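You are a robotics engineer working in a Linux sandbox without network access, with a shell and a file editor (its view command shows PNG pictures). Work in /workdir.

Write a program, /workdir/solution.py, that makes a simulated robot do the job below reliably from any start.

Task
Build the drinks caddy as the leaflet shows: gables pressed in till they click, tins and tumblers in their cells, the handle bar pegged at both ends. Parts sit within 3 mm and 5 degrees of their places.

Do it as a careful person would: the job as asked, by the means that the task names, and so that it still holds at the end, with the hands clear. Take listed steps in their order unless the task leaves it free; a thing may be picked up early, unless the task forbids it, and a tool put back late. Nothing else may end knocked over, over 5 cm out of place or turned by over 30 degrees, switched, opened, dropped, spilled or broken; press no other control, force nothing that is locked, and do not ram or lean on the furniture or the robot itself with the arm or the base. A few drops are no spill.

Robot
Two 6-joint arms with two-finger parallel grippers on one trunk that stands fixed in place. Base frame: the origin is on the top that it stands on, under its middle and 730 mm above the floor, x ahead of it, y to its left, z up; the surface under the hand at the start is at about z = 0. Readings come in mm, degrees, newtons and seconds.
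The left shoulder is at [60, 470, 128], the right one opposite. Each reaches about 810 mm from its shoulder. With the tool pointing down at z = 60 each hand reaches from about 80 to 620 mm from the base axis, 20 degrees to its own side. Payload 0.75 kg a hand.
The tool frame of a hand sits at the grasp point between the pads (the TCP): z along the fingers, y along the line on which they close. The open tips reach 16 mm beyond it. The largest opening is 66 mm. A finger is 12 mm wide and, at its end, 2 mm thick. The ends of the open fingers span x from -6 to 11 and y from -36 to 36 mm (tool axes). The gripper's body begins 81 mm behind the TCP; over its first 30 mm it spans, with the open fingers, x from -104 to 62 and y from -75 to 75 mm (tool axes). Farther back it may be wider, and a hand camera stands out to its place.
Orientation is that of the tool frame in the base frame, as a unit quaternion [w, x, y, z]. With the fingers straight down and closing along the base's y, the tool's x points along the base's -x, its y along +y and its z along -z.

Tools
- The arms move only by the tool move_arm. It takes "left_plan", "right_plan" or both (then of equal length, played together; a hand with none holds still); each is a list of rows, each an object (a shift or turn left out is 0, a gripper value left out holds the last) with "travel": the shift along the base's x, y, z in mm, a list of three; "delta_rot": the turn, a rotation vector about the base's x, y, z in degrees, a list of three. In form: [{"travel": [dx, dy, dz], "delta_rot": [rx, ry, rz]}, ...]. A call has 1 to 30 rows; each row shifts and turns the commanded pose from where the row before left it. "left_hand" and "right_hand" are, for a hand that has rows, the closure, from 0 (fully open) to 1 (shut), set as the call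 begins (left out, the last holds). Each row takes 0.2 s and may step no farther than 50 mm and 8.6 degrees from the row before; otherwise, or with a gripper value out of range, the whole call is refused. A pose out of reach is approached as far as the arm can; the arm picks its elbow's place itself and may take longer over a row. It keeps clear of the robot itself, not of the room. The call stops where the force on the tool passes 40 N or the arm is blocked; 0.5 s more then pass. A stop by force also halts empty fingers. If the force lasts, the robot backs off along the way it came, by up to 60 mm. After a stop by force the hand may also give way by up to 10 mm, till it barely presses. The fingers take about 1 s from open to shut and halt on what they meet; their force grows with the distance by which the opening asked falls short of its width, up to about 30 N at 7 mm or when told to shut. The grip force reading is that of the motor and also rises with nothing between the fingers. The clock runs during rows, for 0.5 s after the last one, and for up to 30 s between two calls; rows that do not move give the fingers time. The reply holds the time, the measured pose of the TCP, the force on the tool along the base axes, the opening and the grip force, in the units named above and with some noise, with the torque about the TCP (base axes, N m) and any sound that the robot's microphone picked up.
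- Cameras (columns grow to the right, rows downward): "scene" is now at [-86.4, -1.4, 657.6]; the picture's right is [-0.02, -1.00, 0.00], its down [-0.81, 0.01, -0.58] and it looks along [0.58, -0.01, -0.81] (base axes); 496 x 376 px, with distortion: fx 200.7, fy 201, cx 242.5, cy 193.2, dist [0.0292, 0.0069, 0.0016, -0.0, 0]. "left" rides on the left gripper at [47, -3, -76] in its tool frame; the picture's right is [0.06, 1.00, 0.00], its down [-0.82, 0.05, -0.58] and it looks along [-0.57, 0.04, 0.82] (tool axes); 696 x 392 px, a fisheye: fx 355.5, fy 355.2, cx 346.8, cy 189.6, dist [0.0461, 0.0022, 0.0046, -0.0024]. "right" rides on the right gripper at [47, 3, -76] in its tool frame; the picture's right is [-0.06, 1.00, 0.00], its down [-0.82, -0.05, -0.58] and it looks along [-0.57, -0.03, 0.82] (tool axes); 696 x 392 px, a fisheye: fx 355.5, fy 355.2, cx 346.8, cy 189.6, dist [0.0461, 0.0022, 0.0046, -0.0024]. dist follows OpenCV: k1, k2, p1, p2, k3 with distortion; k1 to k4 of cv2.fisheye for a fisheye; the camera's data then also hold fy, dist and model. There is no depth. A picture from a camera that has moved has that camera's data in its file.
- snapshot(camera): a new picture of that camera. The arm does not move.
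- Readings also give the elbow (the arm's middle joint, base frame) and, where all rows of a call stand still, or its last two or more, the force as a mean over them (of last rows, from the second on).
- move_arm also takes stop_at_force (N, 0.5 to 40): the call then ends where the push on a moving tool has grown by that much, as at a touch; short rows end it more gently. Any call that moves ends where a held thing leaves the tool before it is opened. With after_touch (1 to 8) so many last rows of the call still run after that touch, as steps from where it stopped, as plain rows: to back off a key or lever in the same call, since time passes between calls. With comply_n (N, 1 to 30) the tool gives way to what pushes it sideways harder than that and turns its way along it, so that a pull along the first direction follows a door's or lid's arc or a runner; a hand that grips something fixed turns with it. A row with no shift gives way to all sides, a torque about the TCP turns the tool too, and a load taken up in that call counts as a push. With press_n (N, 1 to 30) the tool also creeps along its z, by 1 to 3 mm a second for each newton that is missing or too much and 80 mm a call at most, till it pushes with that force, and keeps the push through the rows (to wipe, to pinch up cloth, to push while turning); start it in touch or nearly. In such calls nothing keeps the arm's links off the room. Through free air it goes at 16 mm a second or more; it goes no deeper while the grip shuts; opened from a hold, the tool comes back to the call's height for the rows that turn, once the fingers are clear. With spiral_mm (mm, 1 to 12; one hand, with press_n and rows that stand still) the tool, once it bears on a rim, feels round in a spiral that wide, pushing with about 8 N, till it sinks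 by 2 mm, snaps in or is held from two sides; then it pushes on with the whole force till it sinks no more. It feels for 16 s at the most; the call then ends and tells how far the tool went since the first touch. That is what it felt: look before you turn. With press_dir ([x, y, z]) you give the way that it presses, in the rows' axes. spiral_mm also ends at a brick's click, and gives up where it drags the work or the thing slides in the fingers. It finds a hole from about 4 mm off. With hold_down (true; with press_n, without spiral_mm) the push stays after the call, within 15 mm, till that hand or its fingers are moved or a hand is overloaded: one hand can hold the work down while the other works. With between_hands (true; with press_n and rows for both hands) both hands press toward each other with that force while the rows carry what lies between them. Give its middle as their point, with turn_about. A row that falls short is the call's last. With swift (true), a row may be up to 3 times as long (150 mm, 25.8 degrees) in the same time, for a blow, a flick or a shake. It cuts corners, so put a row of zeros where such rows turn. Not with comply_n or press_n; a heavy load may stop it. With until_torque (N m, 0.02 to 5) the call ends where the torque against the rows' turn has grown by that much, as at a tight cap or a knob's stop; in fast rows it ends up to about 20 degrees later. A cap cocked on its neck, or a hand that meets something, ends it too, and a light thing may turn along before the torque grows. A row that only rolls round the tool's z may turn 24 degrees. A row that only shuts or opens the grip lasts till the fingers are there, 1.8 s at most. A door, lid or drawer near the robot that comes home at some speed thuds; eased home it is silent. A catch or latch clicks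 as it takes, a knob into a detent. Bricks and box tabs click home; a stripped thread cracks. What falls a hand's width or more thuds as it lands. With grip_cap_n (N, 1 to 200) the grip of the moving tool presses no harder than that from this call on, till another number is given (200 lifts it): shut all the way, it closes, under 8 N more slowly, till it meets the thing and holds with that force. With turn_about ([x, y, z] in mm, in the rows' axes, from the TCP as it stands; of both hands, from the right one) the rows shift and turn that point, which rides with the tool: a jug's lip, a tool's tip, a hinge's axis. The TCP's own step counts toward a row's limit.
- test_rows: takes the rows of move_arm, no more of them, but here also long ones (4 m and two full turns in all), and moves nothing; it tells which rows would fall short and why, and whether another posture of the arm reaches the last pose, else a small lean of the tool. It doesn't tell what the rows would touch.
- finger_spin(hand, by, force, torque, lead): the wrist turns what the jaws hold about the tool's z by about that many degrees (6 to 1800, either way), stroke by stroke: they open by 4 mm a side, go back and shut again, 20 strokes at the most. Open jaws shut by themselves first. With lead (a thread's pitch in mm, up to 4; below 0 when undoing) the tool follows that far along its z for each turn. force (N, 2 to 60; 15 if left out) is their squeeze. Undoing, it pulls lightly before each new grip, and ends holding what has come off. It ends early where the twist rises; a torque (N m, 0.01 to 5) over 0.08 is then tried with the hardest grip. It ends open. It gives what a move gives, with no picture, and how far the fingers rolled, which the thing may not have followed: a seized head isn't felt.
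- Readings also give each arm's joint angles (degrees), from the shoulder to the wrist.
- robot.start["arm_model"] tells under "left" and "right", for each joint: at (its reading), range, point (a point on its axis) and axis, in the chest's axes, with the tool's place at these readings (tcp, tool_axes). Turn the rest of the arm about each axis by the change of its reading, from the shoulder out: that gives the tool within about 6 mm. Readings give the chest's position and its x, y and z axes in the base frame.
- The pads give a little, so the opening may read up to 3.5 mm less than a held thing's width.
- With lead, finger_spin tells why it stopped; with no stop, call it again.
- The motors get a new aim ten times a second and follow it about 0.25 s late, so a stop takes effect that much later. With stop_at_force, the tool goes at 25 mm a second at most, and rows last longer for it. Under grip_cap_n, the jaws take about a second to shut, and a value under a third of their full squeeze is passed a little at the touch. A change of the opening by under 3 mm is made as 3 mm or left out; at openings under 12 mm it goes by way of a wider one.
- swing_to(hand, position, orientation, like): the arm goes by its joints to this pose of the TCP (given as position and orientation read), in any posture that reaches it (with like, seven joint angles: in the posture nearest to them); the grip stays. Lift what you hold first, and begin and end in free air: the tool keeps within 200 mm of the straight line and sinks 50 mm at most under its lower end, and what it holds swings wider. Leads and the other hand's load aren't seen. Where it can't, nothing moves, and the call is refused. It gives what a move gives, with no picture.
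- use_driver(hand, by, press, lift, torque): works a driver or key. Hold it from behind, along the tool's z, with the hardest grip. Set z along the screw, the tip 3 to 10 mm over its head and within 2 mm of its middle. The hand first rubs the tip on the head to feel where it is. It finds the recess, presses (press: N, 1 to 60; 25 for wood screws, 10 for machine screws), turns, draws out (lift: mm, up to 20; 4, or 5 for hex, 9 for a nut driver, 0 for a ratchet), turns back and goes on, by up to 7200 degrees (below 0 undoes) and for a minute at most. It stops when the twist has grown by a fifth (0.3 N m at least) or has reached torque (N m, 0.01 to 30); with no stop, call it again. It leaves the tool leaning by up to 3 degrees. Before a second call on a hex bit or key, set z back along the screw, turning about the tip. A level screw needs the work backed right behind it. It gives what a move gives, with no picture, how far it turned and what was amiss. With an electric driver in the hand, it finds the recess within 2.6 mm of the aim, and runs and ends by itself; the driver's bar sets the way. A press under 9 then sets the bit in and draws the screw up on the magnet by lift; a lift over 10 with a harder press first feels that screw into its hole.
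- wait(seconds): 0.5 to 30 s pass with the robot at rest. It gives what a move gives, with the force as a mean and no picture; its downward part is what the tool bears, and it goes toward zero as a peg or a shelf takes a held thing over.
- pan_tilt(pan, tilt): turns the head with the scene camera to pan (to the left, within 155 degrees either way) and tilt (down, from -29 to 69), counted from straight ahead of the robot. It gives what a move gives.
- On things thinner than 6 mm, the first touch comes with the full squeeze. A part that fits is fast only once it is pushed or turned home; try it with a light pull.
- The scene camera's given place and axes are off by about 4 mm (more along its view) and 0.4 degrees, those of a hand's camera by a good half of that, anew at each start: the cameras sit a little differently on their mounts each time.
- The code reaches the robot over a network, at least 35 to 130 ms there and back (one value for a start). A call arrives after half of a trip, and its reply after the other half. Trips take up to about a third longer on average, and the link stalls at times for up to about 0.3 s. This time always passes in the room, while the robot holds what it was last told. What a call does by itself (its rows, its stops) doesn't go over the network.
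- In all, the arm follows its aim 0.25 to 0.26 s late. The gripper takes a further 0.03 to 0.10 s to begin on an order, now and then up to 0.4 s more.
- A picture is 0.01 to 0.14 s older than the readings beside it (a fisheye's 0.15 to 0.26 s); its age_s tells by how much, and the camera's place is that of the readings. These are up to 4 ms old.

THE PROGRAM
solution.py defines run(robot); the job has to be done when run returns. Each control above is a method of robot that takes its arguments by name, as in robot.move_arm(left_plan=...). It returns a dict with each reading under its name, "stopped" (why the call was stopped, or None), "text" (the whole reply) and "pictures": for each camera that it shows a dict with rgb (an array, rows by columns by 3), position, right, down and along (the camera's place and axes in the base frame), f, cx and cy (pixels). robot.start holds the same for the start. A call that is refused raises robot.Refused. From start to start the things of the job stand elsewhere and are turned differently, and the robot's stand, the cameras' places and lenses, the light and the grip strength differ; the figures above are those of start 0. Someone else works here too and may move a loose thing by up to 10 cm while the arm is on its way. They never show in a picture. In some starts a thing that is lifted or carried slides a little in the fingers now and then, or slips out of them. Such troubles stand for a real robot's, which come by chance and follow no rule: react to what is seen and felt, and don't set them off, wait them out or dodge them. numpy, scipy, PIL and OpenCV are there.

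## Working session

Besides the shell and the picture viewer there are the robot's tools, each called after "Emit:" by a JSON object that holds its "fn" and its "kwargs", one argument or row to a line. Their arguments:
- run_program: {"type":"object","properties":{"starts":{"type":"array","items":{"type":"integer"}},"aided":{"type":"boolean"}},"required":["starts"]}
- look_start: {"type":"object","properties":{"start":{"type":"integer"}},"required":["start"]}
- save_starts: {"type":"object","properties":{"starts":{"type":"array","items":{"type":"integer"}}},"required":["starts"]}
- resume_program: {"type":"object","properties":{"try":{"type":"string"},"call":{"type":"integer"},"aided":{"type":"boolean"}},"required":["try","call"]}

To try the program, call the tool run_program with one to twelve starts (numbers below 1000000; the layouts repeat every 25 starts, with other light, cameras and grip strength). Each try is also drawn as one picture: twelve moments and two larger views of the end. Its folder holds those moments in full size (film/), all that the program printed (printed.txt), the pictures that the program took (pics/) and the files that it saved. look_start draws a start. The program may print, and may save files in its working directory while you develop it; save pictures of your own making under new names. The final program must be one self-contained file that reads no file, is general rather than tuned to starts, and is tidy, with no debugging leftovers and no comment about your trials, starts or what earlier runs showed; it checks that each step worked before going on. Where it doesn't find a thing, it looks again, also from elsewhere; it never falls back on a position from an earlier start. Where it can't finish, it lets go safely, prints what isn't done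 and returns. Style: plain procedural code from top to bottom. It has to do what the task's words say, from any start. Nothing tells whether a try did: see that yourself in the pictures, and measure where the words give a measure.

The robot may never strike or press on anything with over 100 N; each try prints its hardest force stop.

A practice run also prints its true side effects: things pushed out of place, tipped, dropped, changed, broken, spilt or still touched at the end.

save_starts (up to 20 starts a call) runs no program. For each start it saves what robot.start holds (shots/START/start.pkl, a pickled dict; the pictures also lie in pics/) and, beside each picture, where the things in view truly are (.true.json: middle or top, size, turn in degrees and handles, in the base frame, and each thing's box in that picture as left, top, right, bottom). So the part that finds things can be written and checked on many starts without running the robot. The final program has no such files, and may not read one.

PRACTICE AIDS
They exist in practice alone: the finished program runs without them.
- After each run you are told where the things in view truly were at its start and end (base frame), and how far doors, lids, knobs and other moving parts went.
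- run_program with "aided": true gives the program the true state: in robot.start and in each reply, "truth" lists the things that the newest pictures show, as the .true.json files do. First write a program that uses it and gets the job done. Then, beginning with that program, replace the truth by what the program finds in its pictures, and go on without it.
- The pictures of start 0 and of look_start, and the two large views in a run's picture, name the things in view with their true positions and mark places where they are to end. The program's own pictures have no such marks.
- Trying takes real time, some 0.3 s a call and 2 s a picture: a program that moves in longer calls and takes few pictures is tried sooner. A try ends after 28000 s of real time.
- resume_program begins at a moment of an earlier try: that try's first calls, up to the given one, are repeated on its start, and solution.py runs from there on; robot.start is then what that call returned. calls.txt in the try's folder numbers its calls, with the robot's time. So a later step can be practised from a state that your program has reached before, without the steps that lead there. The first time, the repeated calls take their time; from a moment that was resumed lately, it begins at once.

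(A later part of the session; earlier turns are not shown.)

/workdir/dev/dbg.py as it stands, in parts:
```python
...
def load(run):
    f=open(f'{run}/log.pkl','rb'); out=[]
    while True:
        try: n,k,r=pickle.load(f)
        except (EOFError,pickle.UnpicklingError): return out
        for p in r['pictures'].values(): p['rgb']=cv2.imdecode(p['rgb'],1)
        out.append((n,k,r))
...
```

Emit:
{"fn": "run_program", "kwargs": {
  "starts": [152,153,154,155,156,157,158,159],
  "aided": true
}}

```text
start 152: the program ran to its end; ended at 1416 s after 711 calls; force stops 0; side effects: none; picture: runs/050_start152/film.png
truly, at the start (base frame, mm): caddy floor middle [283.0, 25.0, 6.0], turned -92.0 degrees; divider middle [329.0, 314.0, 41.0], turned -96.0 degrees; side rail middle [202.0, -231.0, 35.0], turned -93.0 degrees; handle peg middle [372.0, -210.0, 26.0], turned -68.0 degrees; divider middle [325.0, 269.0, 41.0], turned -96.0 degrees; side rail middle [247.0, -233.0, 35.0], turned -93.0 degrees; handle peg middle [340.0, -268.0, 40.0], turned 87.0 degrees; middle rail middle [292.0, -236.0, 35.0], turned -93.0 degrees; handle bar middle [407.0, 47.0, 8.0], turned -89.0 degrees; orange powder tin middle [509.0, 313.0, 44.0], turned -83.0 degrees; steel tumbler middle [484.0, -56.0, 42.0], turned 22.0 degrees; lemon powder tin middle [469.0, 234.0, 44.0], turned -17.0 degrees; steel tumbler middle [429.0, -144.0, 42.0], turned 75.0 degrees; berry powder tin middle [544.0, 400.0, 44.0], turned 131.0 degrees; steel tumbler middle [566.0, -322.0, 42.0], turned 78.0 degrees; gable middle [338.0, 403.0, 89.0], turned -96.0 degrees
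truly, at the end (base frame, mm): caddy floor middle [215.0, 39.0, 6.0], turned -119.0 degrees; divider middle [199.0, 10.0, 32.0], turned -119.0 degrees; side rail middle [273.0, 7.0, 37.0], turned -119.0 degrees; handle peg middle [372.0, -210.0, 26.0], turned -68.0 degrees; divider middle [231.0, 68.0, 32.0], turned 61.0 degrees; side rail middle [156.0, 71.0, 37.0], turned 61.0 degrees; handle peg middle [340.0, -268.0, 40.0], turned 87.0 degrees; middle rail middle [215.0, 39.0, 37.0], turned -119.0 degrees; handle bar middle [406.0, 52.0, 8.0], turned -88.0 degrees; orange powder tin middle [153.0, -2.0, 56.0], turned -147.0 degrees; steel tumbler middle [368.0, -91.0, 24.0], turned -79.0 degrees; lemon powder tin middle [187.0, 55.0, 56.0], turned -149.0 degrees; steel tumbler middle [244.0, 24.0, 54.0], turned -164.0 degrees; berry powder tin middle [217.0, 113.0, 56.0], turned 179.0 degrees; steel tumbler middle [274.0, 81.0, 54.0], turned -76.0 degrees; gable middle [167.0, -48.0, 80.0], turned 61.0 degrees
Trying again: the divider slipped out of the fingers.
Trying again: the divider slipped out of the fingers.
Trying again: the gable has slid in the fingers.
Trying again: the gable has slid in the fingers.
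Trying again: the middle rail has slid in the fingers.
Trying again: the side rail slipped out of the fingers.
Trying again: the berry tin is not where it was.
Trying again: the tumbler slipped out of the fingers.
Trying again: the tumbler slipped out of the fingers.
Trying again: the tumbler is off its place.
Trying again: the fingers did not get the tumbler.
Trying again: the fingers did not get the tumbler.
Trying again: the fingers did not get the tumbler.
FAILED Trouble('the fingers did not get the tumbler')

start 153: the program ran to its end; ended at 1070 s after 493 calls; force stops 0; side effects: none; picture: runs/050_start153/film.png
truly, at the start (base frame, mm): caddy floor middle [261.0, 191.0, 6.0], turned -124.0 degrees; divider middle [307.0, 467.0, 41.0], turned -67.0 degrees; side rail middle [155.0, -90.0, 35.0], turned -79.0 degrees; handle peg middle [395.0, -49.0, 26.0], turned 154.0 degrees; divider middle [324.0, 426.0, 41.0], turned -67.0 degrees; side rail middle [199.0, -82.0, 35.0], turned -79.0 degrees; handle peg middle [310.0, -116.0, 40.0], turned -130.0 degrees; middle rail middle [243.0, -73.0, 35.0], turned -79.0 degrees; handle bar middle [457.0, 204.0, 8.0], turned 102.0 degrees; orange powder tin middle [476.0, 465.0, 44.0], turned 164.0 degrees; steel tumbler middle [487.0, 22.0, 42.0], turned 85.0 degrees; lemon powder tin middle [487.0, 377.0, 44.0], turned -165.0 degrees; steel tumbler middle [413.0, -175.0, 42.0], turned 83.0 degrees; berry powder tin middle [473.0, 617.0, 44.0], turned 138.0 degrees; steel tumbler middle [619.0, -128.0, 42.0], turned -111.0 degrees; gable middle [272.0, 550.0, 89.0], turned -67.0 degrees
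truly, at the end (base frame, mm): caddy floor middle [200.0, 146.0, 6.0], turned 167.0 degrees; divider middle [232.0, 139.0, 32.0], turned -13.0 degrees; side rail middle [155.0, -90.0, 35.0], turned -79.0 degrees; handle peg middle [395.0, -49.0, 26.0], turned 154.0 degrees; divider middle [167.0, 153.0, 32.0], turned 167.0 degrees; side rail middle [199.0, -82.0, 35.0], turned -79.0 degrees; handle peg middle [310.0, -116.0, 40.0], turned -130.0 degrees; middle rail middle [243.0, -73.0, 35.0], turned -79.0 degrees; handle bar middle [457.0, 204.0, 8.0], turned 102.0 degrees; orange powder tin middle [476.0, 465.0, 44.0], turned 164.0 degrees; steel tumbler middle [487.0, 22.0, 42.0], turned 85.0 degrees; lemon powder tin middle [487.0, 377.0, 44.0], turned -165.0 degrees; steel tumbler middle [413.0, -175.0, 42.0], turned 83.0 degrees; berry powder tin middle [473.0, 617.0, 44.0], turned 138.0 degrees; steel tumbler middle [619.0, -128.0, 42.0], turned -111.0 degrees; gable middle [111.0, 161.0, 86.0], turned 168.0 degrees
Trying again: the divider slipped out of the fingers.
Trying again: the gable slipped out of the fingers.
Trying again: the gable does not go home.
Trying again: the gable does not go home.
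Trying again: the gable is gone from its place.
Trying again: the gable does not go home.
Trying again: the gable does not go home.
FAILED Trouble('the gable does not go home')

start 154: the program ran to its end; ended at 1328 s after 638 calls; force stops 0; side effects: none; picture: runs/050_start154/film.png
truly, at the start (base frame, mm): caddy floor middle [259.0, 29.0, 6.0], turned 92.0 degrees; divider middle [233.0, 284.0, 41.0], turned -109.0 degrees; side rail middle [176.0, -250.0, 35.0], turned -69.0 degrees; handle peg middle [261.0, -150.0, 18.0], turned 9.0 degrees; divider middle [218.0, 241.0, 41.0], turned -109.0 degrees; side rail middle [217.0, -233.0, 35.0], turned -69.0 degrees; handle peg middle [289.0, -206.0, 40.0], turned 167.0 degrees; middle rail middle [259.0, -217.0, 35.0], turned -69.0 degrees; handle bar middle [415.0, 70.0, 8.0], turned -70.0 degrees; orange powder tin middle [401.0, 252.0, 44.0], turned 42.0 degrees; steel tumbler middle [423.0, -167.0, 42.0], turned -59.0 degrees; lemon powder tin middle [484.0, 267.0, 44.0], turned 179.0 degrees; steel tumbler middle [444.0, -256.0, 42.0], turned 145.0 degrees; berry powder tin middle [442.0, 484.0, 44.0], turned 121.0 degrees; steel tumbler middle [430.0, -388.0, 42.0], turned 12.0 degrees; gable middle [262.0, 369.0, 89.0], turned -109.0 degrees
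truly, at the end (base frame, mm): caddy floor middle [209.0, 42.0, 6.0], turned 61.0 degrees; divider middle [225.0, 71.0, 32.0], turned 61.0 degrees; side rail middle [267.0, 10.0, 37.0], turned -119.0 degrees; handle peg middle [262.0, -149.0, 18.0], turned 9.0 degrees; divider middle [193.0, 13.0, 32.0], turned 61.0 degrees; side rail middle [151.0, 75.0, 37.0], turned 61.0 degrees; handle peg middle [288.0, -221.0, 18.0], turned -159.0 degrees; middle rail middle [209.0, 42.0, 37.0], turned 60.0 degrees; handle bar middle [424.0, 74.0, 8.0], turned -74.0 degrees; orange powder tin middle [149.0, -1.0, 56.0], turned 34.0 degrees; steel tumbler middle [423.0, -167.0, 42.0], turned -59.0 degrees; lemon powder tin middle [181.0, 59.0, 56.0], turned 137.0 degrees; steel tumbler middle [444.0, -256.0, 42.0], turned 145.0 degrees; berry powder tin middle [211.0, 115.0, 56.0], turned -32.0 degrees; steel tumbler middle [430.0, -388.0, 42.0], turned 12.0 degrees; gable middle [160.0, -44.0, 80.0], turned -119.0 degrees
Trying again: the divider slipped out of the fingers.
Trying again: the caddy is not where it was.
Trying again: the gable does not show in the fingers.
Trying again: the gable does not show in the fingers.
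Trying again: the gable is gone from its place.
Trying again: the side rail slipped out of the fingers.
Trying again: the berry tin slipped out of the fingers.
Trying again: the berry tin is gone from its place.
Trying again: the berry tin is gone from its place.
Trying again: the berry tin is gone from its place.
Trying again: the berry tin is gone from its place.
Trying again: the berry tin does not show in the fingers.
FAILED Trouble('the berry tin does not show in the fingers')

start 155: the program ran to its end; ended at 1789 s after 907 calls; force stops 0; side effects: none; picture: runs/050_start155/film.png
truly, at the start (base frame, mm): caddy floor middle [263.0, 2.0, 6.0], turned 1.0 degrees; divider middle [165.0, 247.0, 41.0], turned -66.0 degrees; side rail middle [210.0, -261.0, 35.0], turned -97.0 degrees; handle peg middle [352.0, -249.0, 40.0], turned 83.0 degrees; divider middle [184.0, 206.0, 41.0], turned -66.0 degrees; side rail middle [254.0, -267.0, 35.0], turned -97.0 degrees; handle peg middle [305.0, -403.0, 26.0], turned 176.0 degrees; middle rail middle [299.0, -272.0, 35.0], turned -97.0 degrees; handle bar middle [418.0, -42.0, 8.0], turned -95.0 degrees; orange powder tin middle [330.0, 212.0, 44.0], turned -76.0 degrees; steel tumbler middle [491.0, -187.0, 42.0], turned 90.0 degrees; lemon powder tin middle [407.0, 221.0, 44.0], turned -96.0 degrees; steel tumbler middle [496.0, -278.0, 42.0], turned -127.0 degrees; berry powder tin middle [407.0, 324.0, 44.0], turned -31.0 degrees; steel tumbler middle [461.0, -449.0, 42.0], turned -74.0 degrees; gable middle [128.0, 329.0, 89.0], turned -66.0 degrees
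truly, at the end (base frame, mm): caddy floor middle [249.0, 6.0, 6.0], turned 68.0 degrees; divider middle [262.0, 37.0, 32.0], turned 68.0 degrees; side rail middle [310.0, -18.0, 37.0], turned -112.0 degrees; handle peg middle [292.0, 108.0, 148.0], turned 173.0 degrees; divider middle [236.0, -24.0, 32.0], turned 68.0 degrees; side rail middle [188.0, 32.0, 37.0], turned -112.0 degrees; handle peg middle [205.0, -97.0, 148.0], turned 47.0 degrees; middle rail middle [249.0, 6.0, 37.0], turned -112.0 degrees; handle bar middle [249.0, 5.0, 140.0], turned 67.0 degrees; orange powder tin middle [193.0, -43.0, 56.0], turned 177.0 degrees; steel tumbler middle [279.0, -8.0, 54.0], turned -160.0 degrees; lemon powder tin middle [218.0, 19.0, 56.0], turned -119.0 degrees; steel tumbler middle [254.0, -67.0, 54.0], turned 14.0 degrees; berry powder tin middle [244.0, 79.0, 56.0], turned 156.0 degrees; steel tumbler middle [305.0, 54.0, 54.0], turned -113.0 degrees; gable middle [211.0, -86.0, 80.0], turned -112.0 degrees
Trying again: the divider has slid in the fingers.
Trying again: the divider slipped out of the fingers.
Trying again: the gable slipped out of the fingers.
Trying again: the orange tin slipped out of the fingers.
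Trying again: the orange tin has slid in the fingers.
Trying again: the lemon tin slipped out of the fingers.
Trying again: the tumbler slipped out of the fingers.
Trying again: the fingers did not get the tumbler.
Trying again: the bar slipped out of the fingers.
Trying again: the peg slipped out of the fingers.
Trying again: the fingers met something on their way to the peg.
Trying again: the fingers met something on their way to the peg.
BUILT

start 156: the program ran to its end; ended at 586 s after 265 calls; force stops 0; side effects: none; picture: runs/050_start156/film.png
truly, at the start (base frame, mm): caddy floor middle [232.0, 61.0, 6.0], turned -164.0 degrees; divider middle [264.0, 326.0, 41.0], turned -95.0 degrees; side rail middle [130.0, -235.0, 35.0], turned -58.0 degrees; handle peg middle [261.0, -128.0, 26.0], turned -9.0 degrees; divider middle [261.0, 281.0, 41.0], turned -95.0 degrees; side rail middle [168.0, -211.0, 35.0], turned -58.0 degrees; handle peg middle [260.0, -213.0, 40.0], turned 9.0 degrees; middle rail middle [206.0, -187.0, 35.0], turned -58.0 degrees; handle bar middle [436.0, 51.0, 8.0], turned -96.0 degrees; orange powder tin middle [469.0, 361.0, 44.0], turned 112.0 degrees; steel tumbler middle [494.0, -164.0, 42.0], turned 179.0 degrees; lemon powder tin middle [434.0, 270.0, 44.0], turned -156.0 degrees; steel tumbler middle [409.0, -244.0, 42.0], turned 145.0 degrees; berry powder tin middle [271.0, 530.0, 44.0], turned 39.0 degrees; steel tumbler middle [578.0, -260.0, 42.0], turned 158.0 degrees; gable middle [272.0, 416.0, 89.0], turned -95.0 degrees
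truly, at the end (base frame, mm): caddy floor middle [193.0, 62.0, 6.0], turned -91.0 degrees; divider middle [194.0, 95.0, 32.0], turned -91.0 degrees; side rail middle [130.0, -235.0, 35.0], turned -58.0 degrees; handle peg middle [261.0, -128.0, 26.0], turned -9.0 degrees; divider middle [192.0, 28.0, 32.0], turned -91.0 degrees; side rail middle [168.0, -211.0, 35.0], turned -58.0 degrees; handle peg middle [260.0, -213.0, 40.0], turned 9.0 degrees; middle rail middle [206.0, -187.0, 35.0], turned -58.0 degrees; handle bar middle [436.0, 51.0, 8.0], turned -96.0 degrees; orange powder tin middle [469.0, 361.0, 44.0], turned 112.0 degrees; steel tumbler middle [494.0, -164.0, 42.0], turned 179.0 degrees; lemon powder tin middle [434.0, 270.0, 44.0], turned -156.0 degrees; steel tumbler middle [409.0, -244.0, 42.0], turned 145.0 degrees; berry powder tin middle [271.0, 530.0, 44.0], turned 39.0 degrees; steel tumbler middle [578.0, -260.0, 42.0], turned 158.0 degrees; gable middle [191.0, -38.0, 80.0], turned 89.0 degrees
Trying again: the gable slipped out of the fingers.
Trying again: the gable slipped out of the fingers.
Trying again: the fingers met something on their way to the gable.
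Trying again: the fingers met something on their way to the gable.
Trying again: the fingers met something on their way to the gable.
Trying again: the fingers met something on their way to the gable.
FAILED Trouble('the fingers met something on their way to the gable')

start 157: the program ran to its end; ended at 2227 s after 1107 calls; force stops 1, the hardest at 40 N; side effects: none; picture: runs/050_start157/film.png
truly, at the start (base frame, mm): caddy floor middle [194.0, 34.0, 6.0], turned 171.0 degrees; divider middle [198.0, 267.0, 41.0], turned -115.0 degrees; side rail middle [185.0, -266.0, 35.0], turned -95.0 degrees; handle peg middle [308.0, -206.0, 18.0], turned 170.0 degrees; divider middle [179.0, 226.0, 41.0], turned -115.0 degrees; side rail middle [230.0, -270.0, 35.0], turned -95.0 degrees; handle peg middle [329.0, -334.0, 40.0], turned -66.0 degrees; middle rail middle [274.0, -274.0, 35.0], turned -95.0 degrees; handle bar middle [460.0, 6.0, 8.0], turned -76.0 degrees; orange powder tin middle [393.0, 188.0, 44.0], turned 159.0 degrees; steel tumbler middle [451.0, -187.0, 42.0], turned 64.0 degrees; lemon powder tin middle [477.0, 198.0, 44.0], turned -84.0 degrees; steel tumbler middle [552.0, -294.0, 42.0], turned -117.0 degrees; berry powder tin middle [400.0, 305.0, 44.0], turned -62.0 degrees; steel tumbler middle [450.0, -337.0, 42.0], turned -73.0 degrees; gable middle [236.0, 348.0, 89.0], turned -115.0 degrees
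truly, at the end (base frame, mm): caddy floor middle [247.0, 13.0, 6.0], turned -116.0 degrees; divider middle [261.0, 43.0, 32.0], turned 64.0 degrees; side rail middle [306.0, -16.0, 37.0], turned -116.0 degrees; handle peg middle [306.0, -205.0, 18.0], turned 170.0 degrees; divider middle [233.0, -17.0, 32.0], turned -116.0 degrees; side rail middle [188.0, 42.0, 37.0], turned -116.0 degrees; handle peg middle [329.0, -334.0, 40.0], turned -66.0 degrees; middle rail middle [247.0, 13.0, 37.0], turned -116.0 degrees; handle bar middle [476.0, 6.0, 8.0], turned -84.0 degrees; orange powder tin middle [190.0, -33.0, 56.0], turned 163.0 degrees; steel tumbler middle [277.0, 0.0, 54.0], turned -90.0 degrees; lemon powder tin middle [218.0, 27.0, 56.0], turned -131.0 degrees; steel tumbler middle [594.0, -247.0, 26.0], turned -35.0 degrees; berry powder tin middle [246.0, 86.0, 56.0], turned 59.0 degrees; steel tumbler middle [247.0, -60.0, 54.0], turned 170.0 degrees; gable middle [291.0, 102.0, 80.0], turned 64.0 degrees
Trying again: the divider slipped out of the fingers.
Trying again: the divider slipped out of the fingers.
Trying again: the divider slipped out of the fingers.
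Trying again: the gable slipped out of the fingers.
Trying again: the gable does not go in.
Trying again: the gable does not go in.
Trying again: the gable is gone from its place.
Trying again: the gable is gone from its place.
Trying again: the middle rail slipped out of the fingers.
Trying again: the side rail slipped out of the fingers.
Trying again: the lemon tin is out of reach with this grip.
Trying again: a pose is out of the left arm's reach.
Trying again: the tumbler slipped out of the fingers.
Trying again: the tumbler slipped out of the fingers.
Trying again: the tumbler is not where it was.
Trying again: no arm can get at the tumbler.
Trying again: the tumbler is not where it was.
Trying again: the tumbler is gone from its place.
FAILED Trouble('no tumbler is to be found')

start 158: the program ran to its end; ended at 2000 s after 988 calls; force stops 0; side effects: none; picture: runs/050_start158/film.png
truly, at the start (base frame, mm): caddy floor middle [242.0, 28.0, 6.0], turned -12.0 degrees; divider middle [230.0, 228.0, 41.0], turned -89.0 degrees; side rail middle [119.0, -243.0, 35.0], turned -89.0 degrees; handle peg middle [282.0, -208.0, 26.0], turned 36.0 degrees; divider middle [231.0, 183.0, 41.0], turned -89.0 degrees; side rail middle [164.0, -242.0, 35.0], turned -89.0 degrees; handle peg middle [260.0, -271.0, 40.0], turned 91.0 degrees; middle rail middle [209.0, -242.0, 35.0], turned -89.0 degrees; handle bar middle [403.0, 16.0, 8.0], turned -89.0 degrees; orange powder tin middle [461.0, 261.0, 44.0], turned 91.0 degrees; steel tumbler middle [344.0, -244.0, 42.0], turned 108.0 degrees; lemon powder tin middle [375.0, 203.0, 44.0], turned 108.0 degrees; steel tumbler middle [431.0, -224.0, 42.0], turned 110.0 degrees; berry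 powder tin middle [458.0, 346.0, 44.0], turned -33.0 degrees; steel tumbler middle [399.0, -383.0, 42.0], turned 178.0 degrees; gable middle [229.0, 318.0, 89.0], turned -89.0 degrees
truly, at the end (base frame, mm): caddy floor middle [229.0, 18.0, 6.0], turned -101.0 degrees; divider middle [223.0, -14.0, 32.0], turned 79.0 degrees; side rail middle [294.0, 6.0, 37.0], turned -101.0 degrees; handle peg middle [250.0, 127.0, 148.0], turned 108.0 degrees; divider middle [235.0, 51.0, 32.0], turned 79.0 degrees; side rail middle [164.0, 31.0, 37.0], turned 79.0 degrees; handle peg middle [208.0, -91.0, 148.0], turned -44.0 degrees; middle rail middle [229.0, 18.0, 37.0], turned -101.0 degrees; handle bar middle [229.0, 18.0, 140.0], turned -101.0 degrees; orange powder tin middle [186.0, -42.0, 56.0], turned 69.0 degrees; steel tumbler middle [263.0, 14.0, 54.0], turned -118.0 degrees; lemon powder tin middle [197.0, 23.0, 56.0], turned 137.0 degrees; steel tumbler middle [273.0, 77.0, 54.0], turned 138.0 degrees; berry powder tin middle [209.0, 88.0, 56.0], turned -96.0 degrees; steel tumbler middle [249.0, -53.0, 54.0], turned 79.0 degrees; gable middle [247.0, 116.0, 80.0], turned 79.0 degrees
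Trying again: the divider slipped out of the fingers.
Trying again: the gable does not show in the fingers.
Trying again: the gable has slid in the fingers.
Trying again: the gable has slid in the fingers.
Trying again: the middle rail slipped out of the fingers.
Trying again: the side rail slipped out of the fingers.
Trying again: the side rail slipped out of the fingers.
Trying again: the side rail has slid in the fingers.
Trying again: the fingers did not get the side rail.
Trying again: no arm can get at the side rail.
Trying again: the orange tin slipped out of the fingers.
Trying again: the lemon tin slipped out of the fingers.
Trying again: the bar slipped out of the fingers.
Trying again: the peg slipped out of the fingers.
Trying again: the peg is gone from its place.
BUILT

start 159: the program ran to its end; ended at 1713 s after 827 calls; force stops 0; side effects: none; picture: runs/050_start159/film.png
truly, at the start (base frame, mm): caddy floor middle [218.0, 201.0, 6.0], turned 40.0 degrees; divider middle [255.0, 426.0, 41.0], turned -88.0 degrees; side rail middle [130.0, -86.0, 35.0], turned -88.0 degrees; handle peg middle [253.0, -27.0, 18.0], turned 155.0 degrees; divider middle [257.0, 381.0, 41.0], turned -88.0 degrees; side rail middle [175.0, -84.0, 35.0], turned -88.0 degrees; handle peg middle [323.0, -189.0, 26.0], turned 180.0 degrees; middle rail middle [220.0, -83.0, 35.0], turned -88.0 degrees; handle bar middle [403.0, 199.0, 8.0], turned -95.0 degrees; orange powder tin middle [492.0, 504.0, 44.0], turned 49.0 degrees; steel tumbler middle [484.0, 144.0, 42.0], turned 168.0 degrees; lemon powder tin middle [425.0, 410.0, 44.0], turned -109.0 degrees; steel tumbler middle [430.0, -127.0, 42.0], turned 178.0 degrees; berry powder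 tin middle [348.0, 605.0, 44.0], turned 111.0 degrees; steel tumbler middle [474.0, -236.0, 42.0], turned 127.0 degrees; gable middle [251.0, 522.0, 89.0], turned -88.0 degrees
truly, at the end (base frame, mm): caddy floor middle [193.0, 136.0, 6.0], turned 1.0 degrees; divider middle [226.0, 137.0, 32.0], turned -178.0 degrees; side rail middle [192.0, 202.0, 37.0], turned 1.0 degrees; handle peg middle [255.0, -27.0, 18.0], turned 155.0 degrees; divider middle [160.0, 135.0, 32.0], turned -179.0 degrees; side rail middle [195.0, 69.0, 37.0], turned 1.0 degrees; handle peg middle [323.0, -189.0, 26.0], turned 180.0 degrees; middle rail middle [193.0, 136.0, 37.0], turned 2.0 degrees; handle bar middle [403.0, 199.0, 8.0], turned -95.0 degrees; orange powder tin middle [125.0, 169.0, 56.0], turned -45.0 degrees; steel tumbler middle [473.0, 78.0, 24.0], turned 171.0 degrees; lemon powder tin middle [192.0, 168.0, 56.0], turned -12.0 degrees; steel tumbler middle [195.0, 104.0, 54.0], turned 179.0 degrees; berry powder tin middle [257.0, 171.0, 56.0], turned -86.0 degrees; steel tumbler middle [127.0, 101.0, 54.0], turned 78.0 degrees; gable middle [293.0, 139.0, 80.0], turned -178.0 degrees
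Trying again: the divider slipped out of the fingers.
Trying again: the gable is gone from its place.
Trying again: the gable has slid in the fingers.
Trying again: the gable is gone from its place.
Trying again: the middle rail slipped out of the fingers.
Trying again: the fingers met something on their way to the middle rail.
Trying again: the orange tin slipped out of the fingers.
Trying again: the lemon tin slipped out of the fingers.
Trying again: the berry tin slipped out of the fingers.
Trying again: the tumbler slipped out of the fingers.
Trying again: the fingers did not get the tumbler.
Trying again: the fingers did not get the tumbler.
Trying again: the tumbler is gone from its place.
Trying again: the tumbler slipped out of the fingers.
Trying again: the tumbler slipped out of the fingers.
FAILED Trouble('no arm can get at the tumbler')
```

```bash
cd /workdir && cat /tmp/old.txt; for d in runs/050_*; do echo "== $d"; grep -E "DROP|TROUBLE|patch|BUILT|not dropped|SWEEP" $d/log.txt | grep -v "slipped out" | sed -E 's/ +/ /g; s/array//g; s/\[[^]]*\]$//; s/^\[([0-9]+) [0-9]+\]/\1/' | awk '/patch.*False/{n++; next} {if(n)printf("(%d miss) ",n); n=0; print}' | cut -c1-110 | tr '\n' ';'; echo; done
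```

```text
046_start150 [('floor', False), ('plate', False), ('rail ', False), ('bar', False), ('orang', False), ('lemon', False), ('berry', False), ('tumbl', False), ('tumbl', False), ('tumbl', False)]
045_start134 [('tumbl', 19)]
046_start144 [('bar', 17), ('orang', 17), ('tumbl', 17), ('tumbl', 18)]
25 304.11306071281433
== runs/050_start152
51 patch [ 348. -263. 25.] peg (([ 372., -209., 26.]), ([0.01, 0. , 1. ]));61 patch [ 336. -252. 25.] peg (([ 340., -267., 40.]), ([-0.02, -0.01, 1. ]));71 DROP divider ;77 patch [322. 268. 87.] divider (([322., 269., 22.]), ([-0. , 0.01, 1. ]));132 DROP divider ;138 patch [327. 314. 87.] divider (([325., 314., 21.]), ([-0., 0., 1.]));187 DROP gable ;189 not dropped;192 TROUBLE gable the gable has slid in the fingers ;232 TROUBLE gable the gable has slid in the fingers ;283 TROUBLE middle rail the middle rail has slid in the fingers ;349 DROP side rail ;355 patch [ 247. -231. 77.] side rail (([ 246., -234., 10.]), ([-0., -0., 1.]));475 TROUBLE berry tin the berry tin is not where it was ;558 DROP tumbler ;(1 miss) 579 patch [ 550. -389. 25.] tumbler (([ 557., -342., 20.]), ([-0.39, -0.92, 0.07]));590 DROP tumbler ;596 patch [383. -62. 213.] tumbler (([407., -98., 21.]), ([-1. , 0.05, 0.06]));637 TROUBLE tumbler the tumbler is off its place ;672 TROUBLE tumbler the fingers did not get the tumbler ;684 TROUBLE tumbler the fingers did not get the tumbler ;688 patch [366. -94. 22.] tumbler (([408., -96., 19.]), ([-0.99, 0.09, 0.07]));699 TROUBLE tumbler the fingers did not get the tumbler ;710 TROUBLE tumbler the fingers did not get the tumbler ; job=start_job(robot); build(job); P('BUILT'); print('BUILT');
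== runs/050_start153
51 patch [ 312. -113. 25.] peg (([ 309., -118., 39.]), ([-0.02, -0.05, 1. ]));55 patch [400. -45. 25.] peg (([394., -51., 25.]), ([ 0. , -0.01, 1. ]));65 DROP divider ;71 patch [321. 424. 85.] divider (([322., 422., 22.]), ([-0.01, 0.03, 1. ]));176 DROP gable ;182 patch [164. 177. 156.] gable (([147., 233., 5.]), ([-0.59, 0.8 , -0. ]));279 TROUBLE gable the gable does not go home ;327 TROUBLE gable the gable does not go home ;334 TROUBLE gable the gable is gone from its place ;338 patch [105. 152. 82.] gable (([112., 155., 17.]), ([-0.13, -0.05, 0.99]));395 TROUBLE gable the gable does not go home ;442 TROUBLE gable the gable does not go home ;489 TROUBLE gable the gable does not go home ; job=start_job(robot); build(job); P('BUILT'); print('BUILT');
== runs/050_start154
52 patch [ 288. -200. 25.] peg (([ 285., -209., 40.]), ([-0.04, -0.03, 1. ]));56 patch [ 259. -161. 25.] peg (([ 258., -152., 18.]), ([ 0.13, -0.99, -0.04]));66 DROP divider ;72 patch [217. 240. 87.] divider (([217., 234., 22.]), ([-0., -0., 1.]));191 DROP gable ;193 not dropped;197 TROUBLE gable the caddy is not where it was ;211 TROUBLE gable the gable does not show in the fingers ;216 TROUBLE gable the gable does not show in the fingers ;238 TROUBLE gable the gable is gone from its place ;243 patch [354. -6. 96.] gable (([376., 5., 18.]), ([-0.03, 1. , -0. ]));386 DROP side rail ;392 patch [ 220. -198. 212.] side rail (([ 209., -238., 36.]), ([-0.92, -0.39, -0.07]));525 DROP berry tin ;531 patch [438. 456. 218.] berry tin (([408., 481., 25.]), ([-1. , 0.04, 0. ]));535 TROUBLE berry tin the berry tin is gone from its place ;539 patch [364. 483. 26.] berry tin (([317., 485., 25.]), ([ 1. , -0.04, -0. ]));543 TROUBLE berry tin the berry tin is gone from its place ;547 patch [360. 481.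 25.] berry tin (([317., 485., 25.]), ([ 1. , -0.04, -0. ]));551 TROUBLE berry tin the berry tin is gone from its place ;(1 miss) 568 TROUBLE berry tin the berry tin is gone from its place ;(1 miss) 586 patch [338. 488. 25.] berry tin (([317., 486., 26.]), ([ 1. , -0.04, 0. ]));630 TROUBLE berry tin the berry tin does not show in the fingers ;634 TROUBLE berry tin the berry tin does not show in the fingers ; job=start_job(robot); build(job); P('BUILT'); print('BUILT');
== runs/050_start155
50 patch [ 361. -240. 25.] peg (([ 353., -249., 40.]), ([-0.01, 0. , 1. ]));54 patch [ 308. -406. 25.] peg (([ 304., -403., 25.]), ([-0., -0., 1.]));71 DROP divider ;73 not dropped;76 TROUBLE divider the divider has slid in the fingers ;111 DROP divider ;117 patch [178. 241. 274.] divider (([173., 251., 21.]), ([-0.04, 0.11, 0.99]));207 DROP gable ;213 patch [276. 122. 283.] gable (([206., 174., 10.]), ([ 0.07, -0.61, 0.79]));360 DROP orange tin ;367 patch [330. 214. 87.] orange tin (([327., 217., -1.]), ([-0., -0., 1.]));385 TROUBLE orange tin the orange tin has slid in the fingers ;419 DROP lemon tin ;425 patch [407. 219. 87.] lemon tin (([403., 223., -3.]), ([-0.01, -0. , 1. ]));510 DROP tumbler ;516 patch [ 460. -416. 214.] tumbler (([ 495., -460., 21.]), ([ 0.96, -0.27, 0.06]));611 TROUBLE tumbler the fingers did not get the tumbler ;687 DROP bar ;693 patch [418. -45. 177.] bar (([406., -41., 8.]), ([-0.99, 0.14, -0. ]));821 DROP peg ;827 patch [ 303. -407. 208.] peg (([ 292., -429., 7.]), ([-0.43, -0.9 , -0.01]));835 TROUBLE peg the fingers met something on their way to the peg ;842 TROUBLE peg the fingers met something on their way to the peg ;846 patch [ 291. -429. 7.] peg (([ 292., -428., 7.]), ([-0.43, -0.9 , -0.02]));905 BUILT;
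== runs/050_start156
51 patch [ 261. -122. 25.] peg (([ 259., -128., 25.]), ([0.02, 0. , 1. ]));55 patch [ 262. -207. 25.] peg (([ 258., -214., 40.]), ([-0.03, -0.03, 1. ]));160 DROP gable ;166 patch [277. 341. 283.] gable (([265., 416., 65.]), ([-0.57, -0.59, 0.57]));213 DROP gable ;219 patch [265. 360. 255.] gable (([128., 256., 3.]), ([-0.91, 0.42, -0. ]));227 TROUBLE gable the fingers met something on their way to the gable ;235 TROUBLE gable the fingers met something on their way to the gable ;239 patch [ 65. 284. 3.] gable (([127., 255., 3.]), ([-0.91, 0.42, -0. ]));246 TROUBLE gable the fingers met something on their way to the gable ;254 TROUBLE gable the fingers met something on their way to the gable ;263 TROUBLE gable the fingers met something on their way to the gable ; job=start_job(robot); build(job); P('BUILT'); print('BUILT');
== runs/050_start157
52 patch [ 336. -332. 25.] peg (([ 329., -333., 39.]), ([-0. , -0.05, 1. ]));56 patch [ 305. -203. 25.] peg (([ 307., -205., 18.]), ([ 0.14, 0.99, -0.02]));66 DROP divider ;72 patch [175. 226. 89.] divider (([178., 224., 22.]), ([0.01, 0.02, 1. ]));130 DROP divider ;136 patch [196. 267. 85.] divider (([196., 265., 21.]), ([-0., 0., 1.]));150 patch [196. 266. 85.] divider (([208., 261., 15.]), ([-0., 0., 1.]));195 DROP gable ;201 patch [270. 117. 158.] gable (([325., 177., 6.]), ([-0.59, -0.79, 0.15]));302 TROUBLE gable the gable does not go in ;399 TROUBLE gable the gable does not go in ;407 TROUBLE gable the gable is gone from its place ;411 patch [377. 363. 78.] gable (([367., 389., 10.]), ([ 0.16, -0.57, 0.8 ]));462 TROUBLE gable the gable is gone from its place ;466 patch [293. 127. 20.] gable (([392., 146., 5.]), ([-0.57, -0.81, 0.12]));562 DROP middle rail ;568 patch [ 275. -273. 80.] middle rail (([ 274.,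 -275., 9.]), ([-0.01, 0. , 1. ]));612 DROP side rail ;618 patch [ 185. -264. 77.] side rail (([ 184., -267., 9.]), ([-0., -0., 1.]));744 TROUBLE lemon tin the lemon tin is out of reach with this grip ;785 TROUBLE berry tin a pose is out of the left arm's reach ;832 DROP tumbler ;838 patch [ 448. -337. 84.] tumbler (([ 448., -336., -0.]), ([ 0.01, -0.01, 1. ]));885 DROP tumbler ;(1 miss) 947 TROUBLE tumbler the tumbler is not where it was ;947 TROUBLE tumbler no arm can get at the tumbler ;(5 miss) 984 patch [ 475. -819. 25.] tumbler (([ 443., -680., 165.]), ([-0.01, -0.97, -0.23]));986 TROUBLE tumbler the tumbler is not where it was ;990 TROUBLE tumbler the tumbler is gone from its place ;(17 miss) 1106 TROUBLE tumbler no tumbler is to be found find; job=start_job(robot); build(job); P('BUILT'); print('BUILT');
== runs/050_start158
50 patch [ 270. -262. 25.] peg (([ 264., -269., 39.]), ([-0.02, 0.01, 1. ]));54 patch [ 289. -201. 25.] peg (([ 284., -207., 25.]), ([ 0.03, -0.01, 1. ]));111 DROP divider ;117 patch [231. 229. 166.] divider (([227., 224., 13.]), ([0., 0., 1.]));209 DROP gable ;211 not dropped;239 TROUBLE gable the gable does not show in the fingers ;246 TROUBLE gable the gable has slid in the fingers ;253 TROUBLE gable the gable has slid in the fingers ;320 DROP middle rail ;326 patch [ 214. -239. 194.] middle rail (([ 213., -239., 9.]), ([-0.02, -0. , 1. ]));370 DROP side rail ;(1 miss) 391 patch [ 157. -228. 25.] side rail (([ 176., -228., 35.]), ([-0.99, -0.02, -0.13]));401 DROP side rail ;407 patch [ 121. -241. 76.] side rail (([ 122., -238., 3.]), ([ 0., -0., 1.]));425 TROUBLE side rail the side rail has slid in the fingers ;476 TROUBLE side rail the fingers did not get the side rail ;476 TROUBLE side rail no arm can get at the side rail ;480 patch [ 150.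 -228. 29.] side rail (([ 199., -220., 31.]), ([-0.99, -0.13, -0.02]));543 DROP orange tin ;549 patch [466. 263. 125.] orange tin (([465., 265., -2.]), ([-0., -0., 1.]));596 DROP lemon tin ;602 patch [373. 206. 164.] lemon tin (([442., 278., 24.]), ([-0.54, 0.84, -0. ]));811 DROP bar ;817 patch [406. 18. 48.] bar (([406., 18., 8.]), ([-0.01, -0. , 1. ]));877 DROP peg ;883 patch [ 269. -268. 184.] peg (([ 271., -268., 40.]), ([-0.02, 0. , 1. ]));885 TROUBLE peg the peg is gone from its place ;888 patch [ 272. -219. 24.] peg (([ 330., -201., 6.]), ([ 1. , 0.09, -0.01]));987 BUILT;
== runs/050_start159
52 patch [ 326. -184. 25.] peg (([ 323., -185., 26.]), ([0., 0., 1.]));61 patch [252. -14. 25.] peg (([250., -23., 18.]), ([ 0.39, 0.92, -0.02]));116 DROP divider ;122 patch [244. 428. 86.] divider (([246., 429., 23.]), ([0., 0., 1.]));156 TROUBLE gable the gable is gone from its place ;160 patch [239. 478. 90.] gable (([243., 474., 23.]), ([-0.01, 0.11, 0.99]));171 DROP gable ;173 not dropped;183 TROUBLE gable the gable has slid in the fingers ;207 TROUBLE gable the gable is gone from its place ;212 patch [237. 473. 90.] gable (([244., 470., 20.]), ([ 0. , -0.01, 1. ]));256 DROP middle rail ;263 patch [218. -79. 124.] middle rail (([216., -79., 27.]), ([0.92, 0.04, 0.4 ]));272 TROUBLE middle rail the fingers met something on their way to the middle rail ;416 DROP orange tin ;422 patch [482. 510. 92.] orange tin (([481., 510., 1.]), ([-0., -0., 1.]));468 DROP lemon tin ;474 patch [414. 415. 89.] lemon tin (([411., 415., 0.]), ([-0., 0., 1.]));522 DROP berry tin ;528 patch [372. 530. 221.] berry tin (([319., 580., 27.]), ([-1. , -0.1, -0. ]));577 DROP tumbler ;(2 miss) 601 patch [290. 73. 25.] tumbler (([257., 109., 13.]), ([-0., 0., 1.]));612 TROUBLE tumbler the fingers did not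 get the tumbler ;624 TROUBLE tumbler the fingers did not get the tumbler ;628 patch [250. 94. 50.] tumbler (([245., 94., 10.]), ([-0.01, 0. , 1. ]));632 TROUBLE tumbler the tumbler is gone from its place ;636 patch [246. 88. 51.] tumbler (([163., 143., 22.]), ([-0.02, -1. , 0.06]));646 DROP tumbler ;652 patch [ 431. -118. 88.] tumbler (([ 427., -121., 1.]), ([-0. , -0.01, 1. ]));699 DROP tumbler ;(12 miss) 773 patch [ 386. -248. 25.] tumbler (([ 417., -239., 22.]), ([-0.98, -0.14, 0.14]));825 TROUBLE tumbler no arm can get at the tumbler ; job=start_job(robot); build(job); P('BUILT'); print('BUILT');
```

```bash
cd /workdir && cat > /tmp/c.py <<'E'
import sys; sys.path.insert(0,'/workdir/dev')
from dbg import *
for run,calls in [('050_start152',(669,670,681,682)),('050_start155',(608,609)),('050_start159',(609,610,621,622))]:
    L=[x for x in load('/workdir/runs/'+run) if x[0]!='note']
    print(run,[(c,[L[c][2].get(h+'_grip_width') for h in('left','right')]) for c in calls])
E
python /tmp/c.py; f(){ awk -v a=$2 -v b=$3 '{n=substr($1,2)+0} n>=a&&n<=b' runs/$1/log.txt | grep -v checkpoint | sed -E 's/ +/ /g; s/^\[([0-9]+) [0-9]+\]/\1/' | cut -c1-${4:-130}; }; f 050_start152 655 672; f 050_start156 219 236; f 050_start154 531 547;f 050_start154 600 634;  cat > lf <<'E'
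#!/bin/bash
awk -v a=$2 -v b=$3 '{n=substr($1,2)+0} n>=a&&n<=b' /workdir/runs/$1/log.txt | grep -v "checkpoint" | grep -v -E "${5:-zzzz}" | sed -E 's/ +/ /g; s/^\[([0-9]+) [0-9]+\]/\1/; s/array//g' | cut -c1-${4:-130}
E
chmod +x lf
```

```text
050_start152 [(669, [63.6, 64.8]), (670, [63.6, 44.1]), (681, [63.6, 65.9]), (682, [63.6, 43.9])]
050_start155 [(608, [64.0, 65.6]), (609, [64.0, 44.7])]
050_start159 [(609, [65.7, 65.7]), (610, [0.0, 65.7]), (621, [66.0, 65.7]), (622, [0.0, 65.7])]
655 at -1.5 [ 0.2 -0.3 0.5 -0. 0.1 0.1] [ 1.8 -3.6 10.6]
657 fit 315 measure_hold tu:70 all:75 err 1.8 firm 0.62
657 held moved [-0.1 -0.1 -0.1 0.2 0.1 0.1] floor [ 0.1 0.8 -0. ] TRUE steel tumbler [275.0, 81.0, 54.0] tilt 1 believed [273.3 81
659 let go 50.9 -> 63.6
660 fit 316 confirm all:82 err 1.2 firm 0.79
660 fit 317 shows_in_seat all:82 err 0.4 firm 0.77
660 seats [('tum', [-0.7, -0.3, 0.6])]
660 after [ 214. 39. -119.]
660 ==== tumbler
660 plan ('right', 90) 2.5s
663 fit 318 confirm tu:81 all:81 err 0.4 firm 0.54
665 fit 319 confirm tu:74 all:74 err 0.4 firm 0.35
665 grasp tumbler right 50 [406.8 -98.7 22.4] lean 87 tool [-0.53 0.26 -0.81]
672 TROUBLE tumbler the fingers did not get the tumbler ['pick_up', 'take', 'take', 'seize']
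672 ==== tumbler
672 plan ('right', 90) 3.1s
219 fit 132 try_pose ga:0 all:0 err 0.8 firm 0.00
219 fit 133 try_pose ga:0 all:0 err 0.5 firm 0.00
219 fit 134 try_pose ga:0 all:0 err 0.3 firm 0.00
219 fit 135 try_pose ga:0 all:0 err 0.4 firm 0.00
219 fit 136 try_pose ga:18 all:18 err 1.5 firm 0.06
219 fit 137 try_pose ga:18 all:18 err 1.5 firm 0.04
219 fit 138 try_pose ga:89 all:89 err 0.2 firm 0.83
219 fit 139 try_pose ga:89 all:89 err 0.2 firm 0.82
219 fit 140 try_pose ga:11 all:11 err 1.3 firm 0.04
219 fit 141 try_pose ga:9 all:9 err 0.4 firm 0.00
219 fit 142 try_pose ga:16 all:16 err 0.7 firm 0.03
219 fit 143 try_pose ga:17 all:17 err 0.6 firm 0.03
219 fit 144 try_pose ga:13 all:13 err 1.4 firm 0.00
219 fit 145 try_pose ga:15 all:15 err 0.4 firm 0.00
219 fit 146 try_pose ga:19 all:19 err 1.1 firm 0.02
219 fit 147 try_pose ga:19 all:19 err 0.3 firm 0.02
219 patch [265. 360. 255.] gable (array([128., 256., 3.]), array([-0.91, 0.42, -0. ]))
219 truth [([191.0, -38.0, 80.0], 89.0, 0)] found [ 66. 284. 3.]
219 ==== gable
219 plan ('left', 139) 0.4s
221 fit 148 confirm ga:86 all:86 err 0.8 firm 0.79
224 fit 149 confirm ga:84 all:84 err 0.4 firm 0.81
224 grasp gable left 42 [127.9 255.4 3. ] lean 90 tool [-0. 0. -1.]
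227 TROUBLE gable the fingers met something on their way to the gable ['pick_up', 'take', 'take', 'seize']
227 ==== gable
227 plan ('left', 125) 0.2s
230 fit 150 confirm ga:78 all:78 err 0.9 firm 0.68
232 fit 151 confirm ga:89 all:89 err 0.3 firm 0.90
232 grasp gable left 42 [127.1 255.5 3.2] lean 90 tool [ 0. -0. -1.]
235 TROUBLE gable the fingers met something on their way to the gable ['pick_up', 'take', 'take', 'seize']
531 fit 247 try_pose be:0 all:0 err 0.1 firm 0.00
531 fit 248 try_pose be:0 all:0 err 0.0 firm 0.00
531 fit 249 try_pose be:0 all:0 err 0.5 firm 0.00
531 fit 250 try_pose be:0 all:0 err 0.2 firm 0.00
531 fit 251 try_pose be:16 all:16 err 1.0 firm 0.07
531 fit 252 try_pose be:11 all:11 err 1.0 firm 0.01
531 fit 253 try_pose be:56 all:56 err 0.7 firm 0.39
531 fit 254 try_pose be:55 all:55 err 0.4 firm 0.38
531 fit 255 try_pose be:31 all:31 err 4.2 firm 0.05
531 fit 256 try_pose be:34 all:34 err 0.8 firm 0.06
531 fit 257 try_pose be:46 all:46 err 3.4 firm 0.06
531 fit 258 try_pose be:45 all:45 err 1.7 firm 0.22
531 fit 259 try_pose be:23 all:23 err 2.6 firm 0.03
531 fit 260 try_pose be:22 all:22 err 0.9 firm 0.02
531 fit 261 try_pose be:11 all:11 err 0.6 firm 0.03
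531 fit 262 try_pose be:13 all:13 err 1.0 firm 0.06
531 patch [438. 456. 218.] berry tin (array([408., 481., 25.]), array([-1. , 0.04, 0. ]))
531 truth [([365.0, 486.0, 26.0], 88.0, 90)] found [364. 483. 25.]
531 ==== berry tin
531 plan ('left', 79) 1.5s
533 fit 263 confirm be:42 all:42 err 0.3 firm 0.22
535 fit 264 confirm be:32 all:32 err 0.3 firm 0.04
535 TROUBLE berry tin the berry tin is gone from its place ['pick_up', 'take', 'take', 'seize']
539 fit 265 try_pose be:4 all:4 err 1.3 firm 0.01
539 fit 266 try_pose be:5 all:5 err 1.3 firm 0.01
539 fit 267 try_pose be:58 all:58 err 0.7 firm 0.49
539 fit 268 try_pose be:59 all:59 err 0.7 firm 0.49
539 fit 269 try_pose be:11 all:11 err 0.8 firm 0.05
539 fit 270 try_pose be:10 all:10 err 0.4 firm 0.02
539 fit 271 try_pose be:57 all:57 err 0.8 firm 0.46
539 fit 272 try_pose be:57 all:57 err 0.7 firm 0.48
539 fit 273 try_pose be:32 all:32 err 1.9 firm 0.16
539 fit 274 try_pose be:34 all:34 err 1.5 firm 0.12
539 fit 275 try_pose be:29 all:29 err 1.5 firm 0.08
539 fit 276 try_pose be:28 all:28 err 1.4 firm 0.07
539 fit 277 try_pose be:12 all:12 err 1.3 firm 0.01
539 fit 278 try_pose be:15 all:15 err 1.9 firm 0.01
539 fit 279 try_pose be:31 all:31 err 1.7 firm 0.08
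539 fit 280 try_pose be:30 all:30 err 0.6 firm 0.08
539 patch [364. 483. 26.] berry tin (array([317., 485., 25.]), array([ 1. , -0.04, -0. ]))
539 truth [([365.0, 486.0, 26.0], 88.0, 90)] found [361. 484. 25.]
539 ==== berry tin
539 plan ('left', 74) 1.4s
541 fit 281 confirm be:45 all:45 err 0.2 firm 0.32
543 fit 282 confirm be:20 all:20 err 0.8 firm 0.01
543 TROUBLE berry tin the berry tin is gone from its place ['pick_up', 'take', 'take', 'seize']
547 fit 283 try_pose be:3 all:3 err 0.5 firm 0.00
547 fit 284 try_pose be:2 all:2 err 0.2 firm 0.00
547 fit 285 try_pose be:60 all:60 err 0.6 firm 0.49
547 fit 286 try_pose be:59 all:59 err 0.6 firm 0.46
547 fit 287 try_pose be:16 all:16 err 1.2 firm 0.09
547 fit 288 try_pose be:14 all:14 err 0.5 firm 0.06
547 fit 289 try_pose be:59 all:59 err 0.9 firm 0.46
547 fit 290 try_pose be:60 all:60 err 0.5 firm 0.47
547 fit 291 try_pose be:38 all:38 err 2.5 firm 0.15
547 fit 292 try_pose be:42 all:42 err 0.8 firm 0.16
547 fit 293 try_pose be:38 all:38 err 3.6 firm 0.11
547 fit 294 try_pose be:43 all:43 err 1.1 firm 0.17
547 fit 295 try_pose be:20 all:20 err 1.3 firm 0.02
547 fit 296 try_pose be:20 all:20 err 0.4 firm 0.02
547 fit 297 try_pose be:21 all:21 err 0.6 firm 0.01
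547 fit 298 try_pose be:22 all:22 err 0.7 firm 0.01
547 patch [360. 481. 25.] berry tin (array([317., 485., 25.]), array([ 1. , -0.04, -0. ]))
547 truth [([365.0, 486.0, 26.0], 88.0, 90)] found [361. 483. 25.]
547 ==== berry tin
547 plan ('left', 98) 1.5s
600 fit 350 measure_offer be:31 all:31 err 0.4 firm 0.16
603 fit 351 measure_offer be:32 all:32 err 0.7 firm 0.17
604 grasp berry tin right 53 [342.1 172.9 130.3] lean 58 tool [-0.03 1. -0.03]
609 got [-1. 0. -0.1 0. -0. 0. ] 51.6
611 let go 51.4 -> 64.4
613 fit 352 check_caddy all:66 err 1.0 firm 0.59
617 fit 353 confirm all:80 err 0.9 firm 0.69
617 fit 354 check_swing be:16 all:16 err 0.1 firm 0.00
617 fit 355 find_in_fingers be:18 all:18 err 0.6 firm 0.00
617 fit 356 find_in_fingers be:12 all:12 err 0.5 firm 0.00
617 fit 357 find_in_fingers be:17 all:17 err 1.1 firm 0.00
617 fit 358 find_in_fingers be:11 all:11 err 1.1 firm 0.00
617 fit 359 find_in_fingers be:0 all:0 err 0.6 firm 0.00
617 fit 360 find_in_fingers be:18 all:18 err 0.7 firm 0.00
617 fit 361 find_in_fingers be:0 all:0 err 0.4 firm 0.00
617 fit 362 find_in_fingers be:11 all:11 err 1.7 firm 0.00
617 fit 363 find_in_fingers be:0 all:0 err 0.2 firm 0.00
617 fit 364 find_in_fingers be:4 all:4 err 0.3 firm 0.00
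617 fit 365 find_in_fingers be:0 all:0 err 0.5 firm 0.00
617 fit 366 find_in_fingers be:13 all:13 err 1.4 firm 0.00
617 fit 367 find_in_fingers be:0 all:0 err 0.1 firm 0.00
617 fit 368 find_in_fingers be:5 all:5 err 0.3 firm 0.00
617 fit 369 find_in_fingers be:7 all:7 err 0.3 firm 0.00
620 fit 370 measure_hold be:43 all:76 err 0.8 firm 0.16
620 held moved [ 0.6 0.1 -0.5 0.3 -0. 0.1] floor [-0.2 0.9 -0.1] TRUE berry powder tin [211.0, 115.0, 151.0] tilt 179 believed [20
621 at 91 [-0.8 -0.2 92.2 0.1 0.1 -0. ] [ 4.6 15.4 3. ]
622 at 58 [-0.3 -0.3 58.6 -0. -0.1 -0.3] [0.9 3.2 2.7]
624 fit 371 measure_hold be:40 all:75 err 0.9 firm 0.05
624 held moved [-0.4 -0. 0.3 -0. 0.1 -0. ] floor [-0.1 -0.4 -0. ] TRUE berry powder tin [212.0, 116.0, 118.0] tilt 180 believed [2
625 at 54.5 [-0.9 -0.2 53. -0.1 0.1 -0.3] [-0.4 0.5 0.7]
626 at 52 [-0.8 0.4 51.4 0.2 0.1 0.3] [-2. -5.4 -1.5]
627 at 44 [-0.2 -0.3 44.4 -0.1 0.1 0.3] [1.7 3.1 3.5]
628 at 7 [-0.2 -0.4 8. -0.2 -0.1 -0. ] [ 0.4 -0.1 1.3]
630 fit 372 measure_hold be:20 all:74 err 1.2 firm 0.01
630 fit 373 find_in_fingers be:19 all:19 err 0.5 firm 0.07
630 fit 374 find_in_fingers be:17 all:17 err 1.3 firm 0.07
630 fit 375 find_in_fingers be:18 all:18 err 1.2 firm 0.01
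630 fit 376 find_in_fingers be:12 all:12 err 0.9 firm 0.01
630 fit 377 find_in_fingers be:9 all:9 err 0.8 firm 0.00
630 fit 378 find_in_fingers be:8 all:8 err 0.9 firm 0.00
630 fit 379 find_in_fingers be:6 all:6 err 1.0 firm 0.00
630 fit 380 find_in_fingers be:0 all:0 err 0.2 firm 0.00
630 fit 381 find_in_fingers be:2 all:2 err 0.5 firm 0.00
630 fit 382 find_in_fingers be:1 all:1 err 0.7 firm 0.00
630 fit 383 find_in_fingers be:3 all:3 err 0.4 firm 0.00
630 fit 384 find_in_fingers be:7 all:7 err 1.6 firm 0.00
630 fit 385 find_in_fingers be:2 all:2 err 1.1 firm 0.00
630 fit 386 find_in_fingers be:7 all:7 err 1.4 firm 0.00
630 fit 387 find_in_fingers be:4 all:4 err 0.5 firm 0.00
630 TROUBLE berry tin the berry tin does not show in the fingers ['set_in', 'lower_can', 'measure_hold', 'measure_hold']
630 ==== berry tin
634 fit 388 measure_hold be:21 all:71 err 0.8 firm 0.02
634 fit 389 find_in_fingers be:21 all:21 err 0.1 firm 0.02
634 fit 390 find_in_fingers be:21 all:21 err 1.3 firm 0.02
634 fit 391 find_in_fingers be:21 all:21 err 1.3 firm 0.02
634 fit 392 find_in_fingers be:7 all:7 err 1.0 firm 0.00
634 fit 393 find_in_fingers be:7 all:7 err 1.0 firm 0.00
634 fit 394 find_in_fingers be:7 all:7 err 0.7 firm 0.00
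634 fit 395 find_in_fingers be:11 all:11 err 1.0 firm 0.00
634 fit 396 find_in_fingers be:0 all:0 err 0.4 firm 0.00
634 fit 397 find_in_fingers be:11 all:11 err 1.0 firm 0.00
634 fit 398 find_in_fingers be:4 all:4 err 1.2 firm 0.00
634 fit 399 find_in_fingers be:4 all:4 err 0.6 firm 0.00
634 fit 400 find_in_fingers be:5 all:5 err 1.7 firm 0.00
634 fit 401 find_in_fingers be:1 all:1 err 0.4 firm 0.00
634 fit 402 find_in_fingers be:0 all:0 err 0.5 firm 0.00
634 fit 403 find_in_fingers be:1 all:1 err 0.3 firm 0.00
634 TROUBLE berry tin the berry tin does not show in the fingers ['set_in', 'measure_hold', 'measure_hold']
634 Traceback (most recent call last):
```

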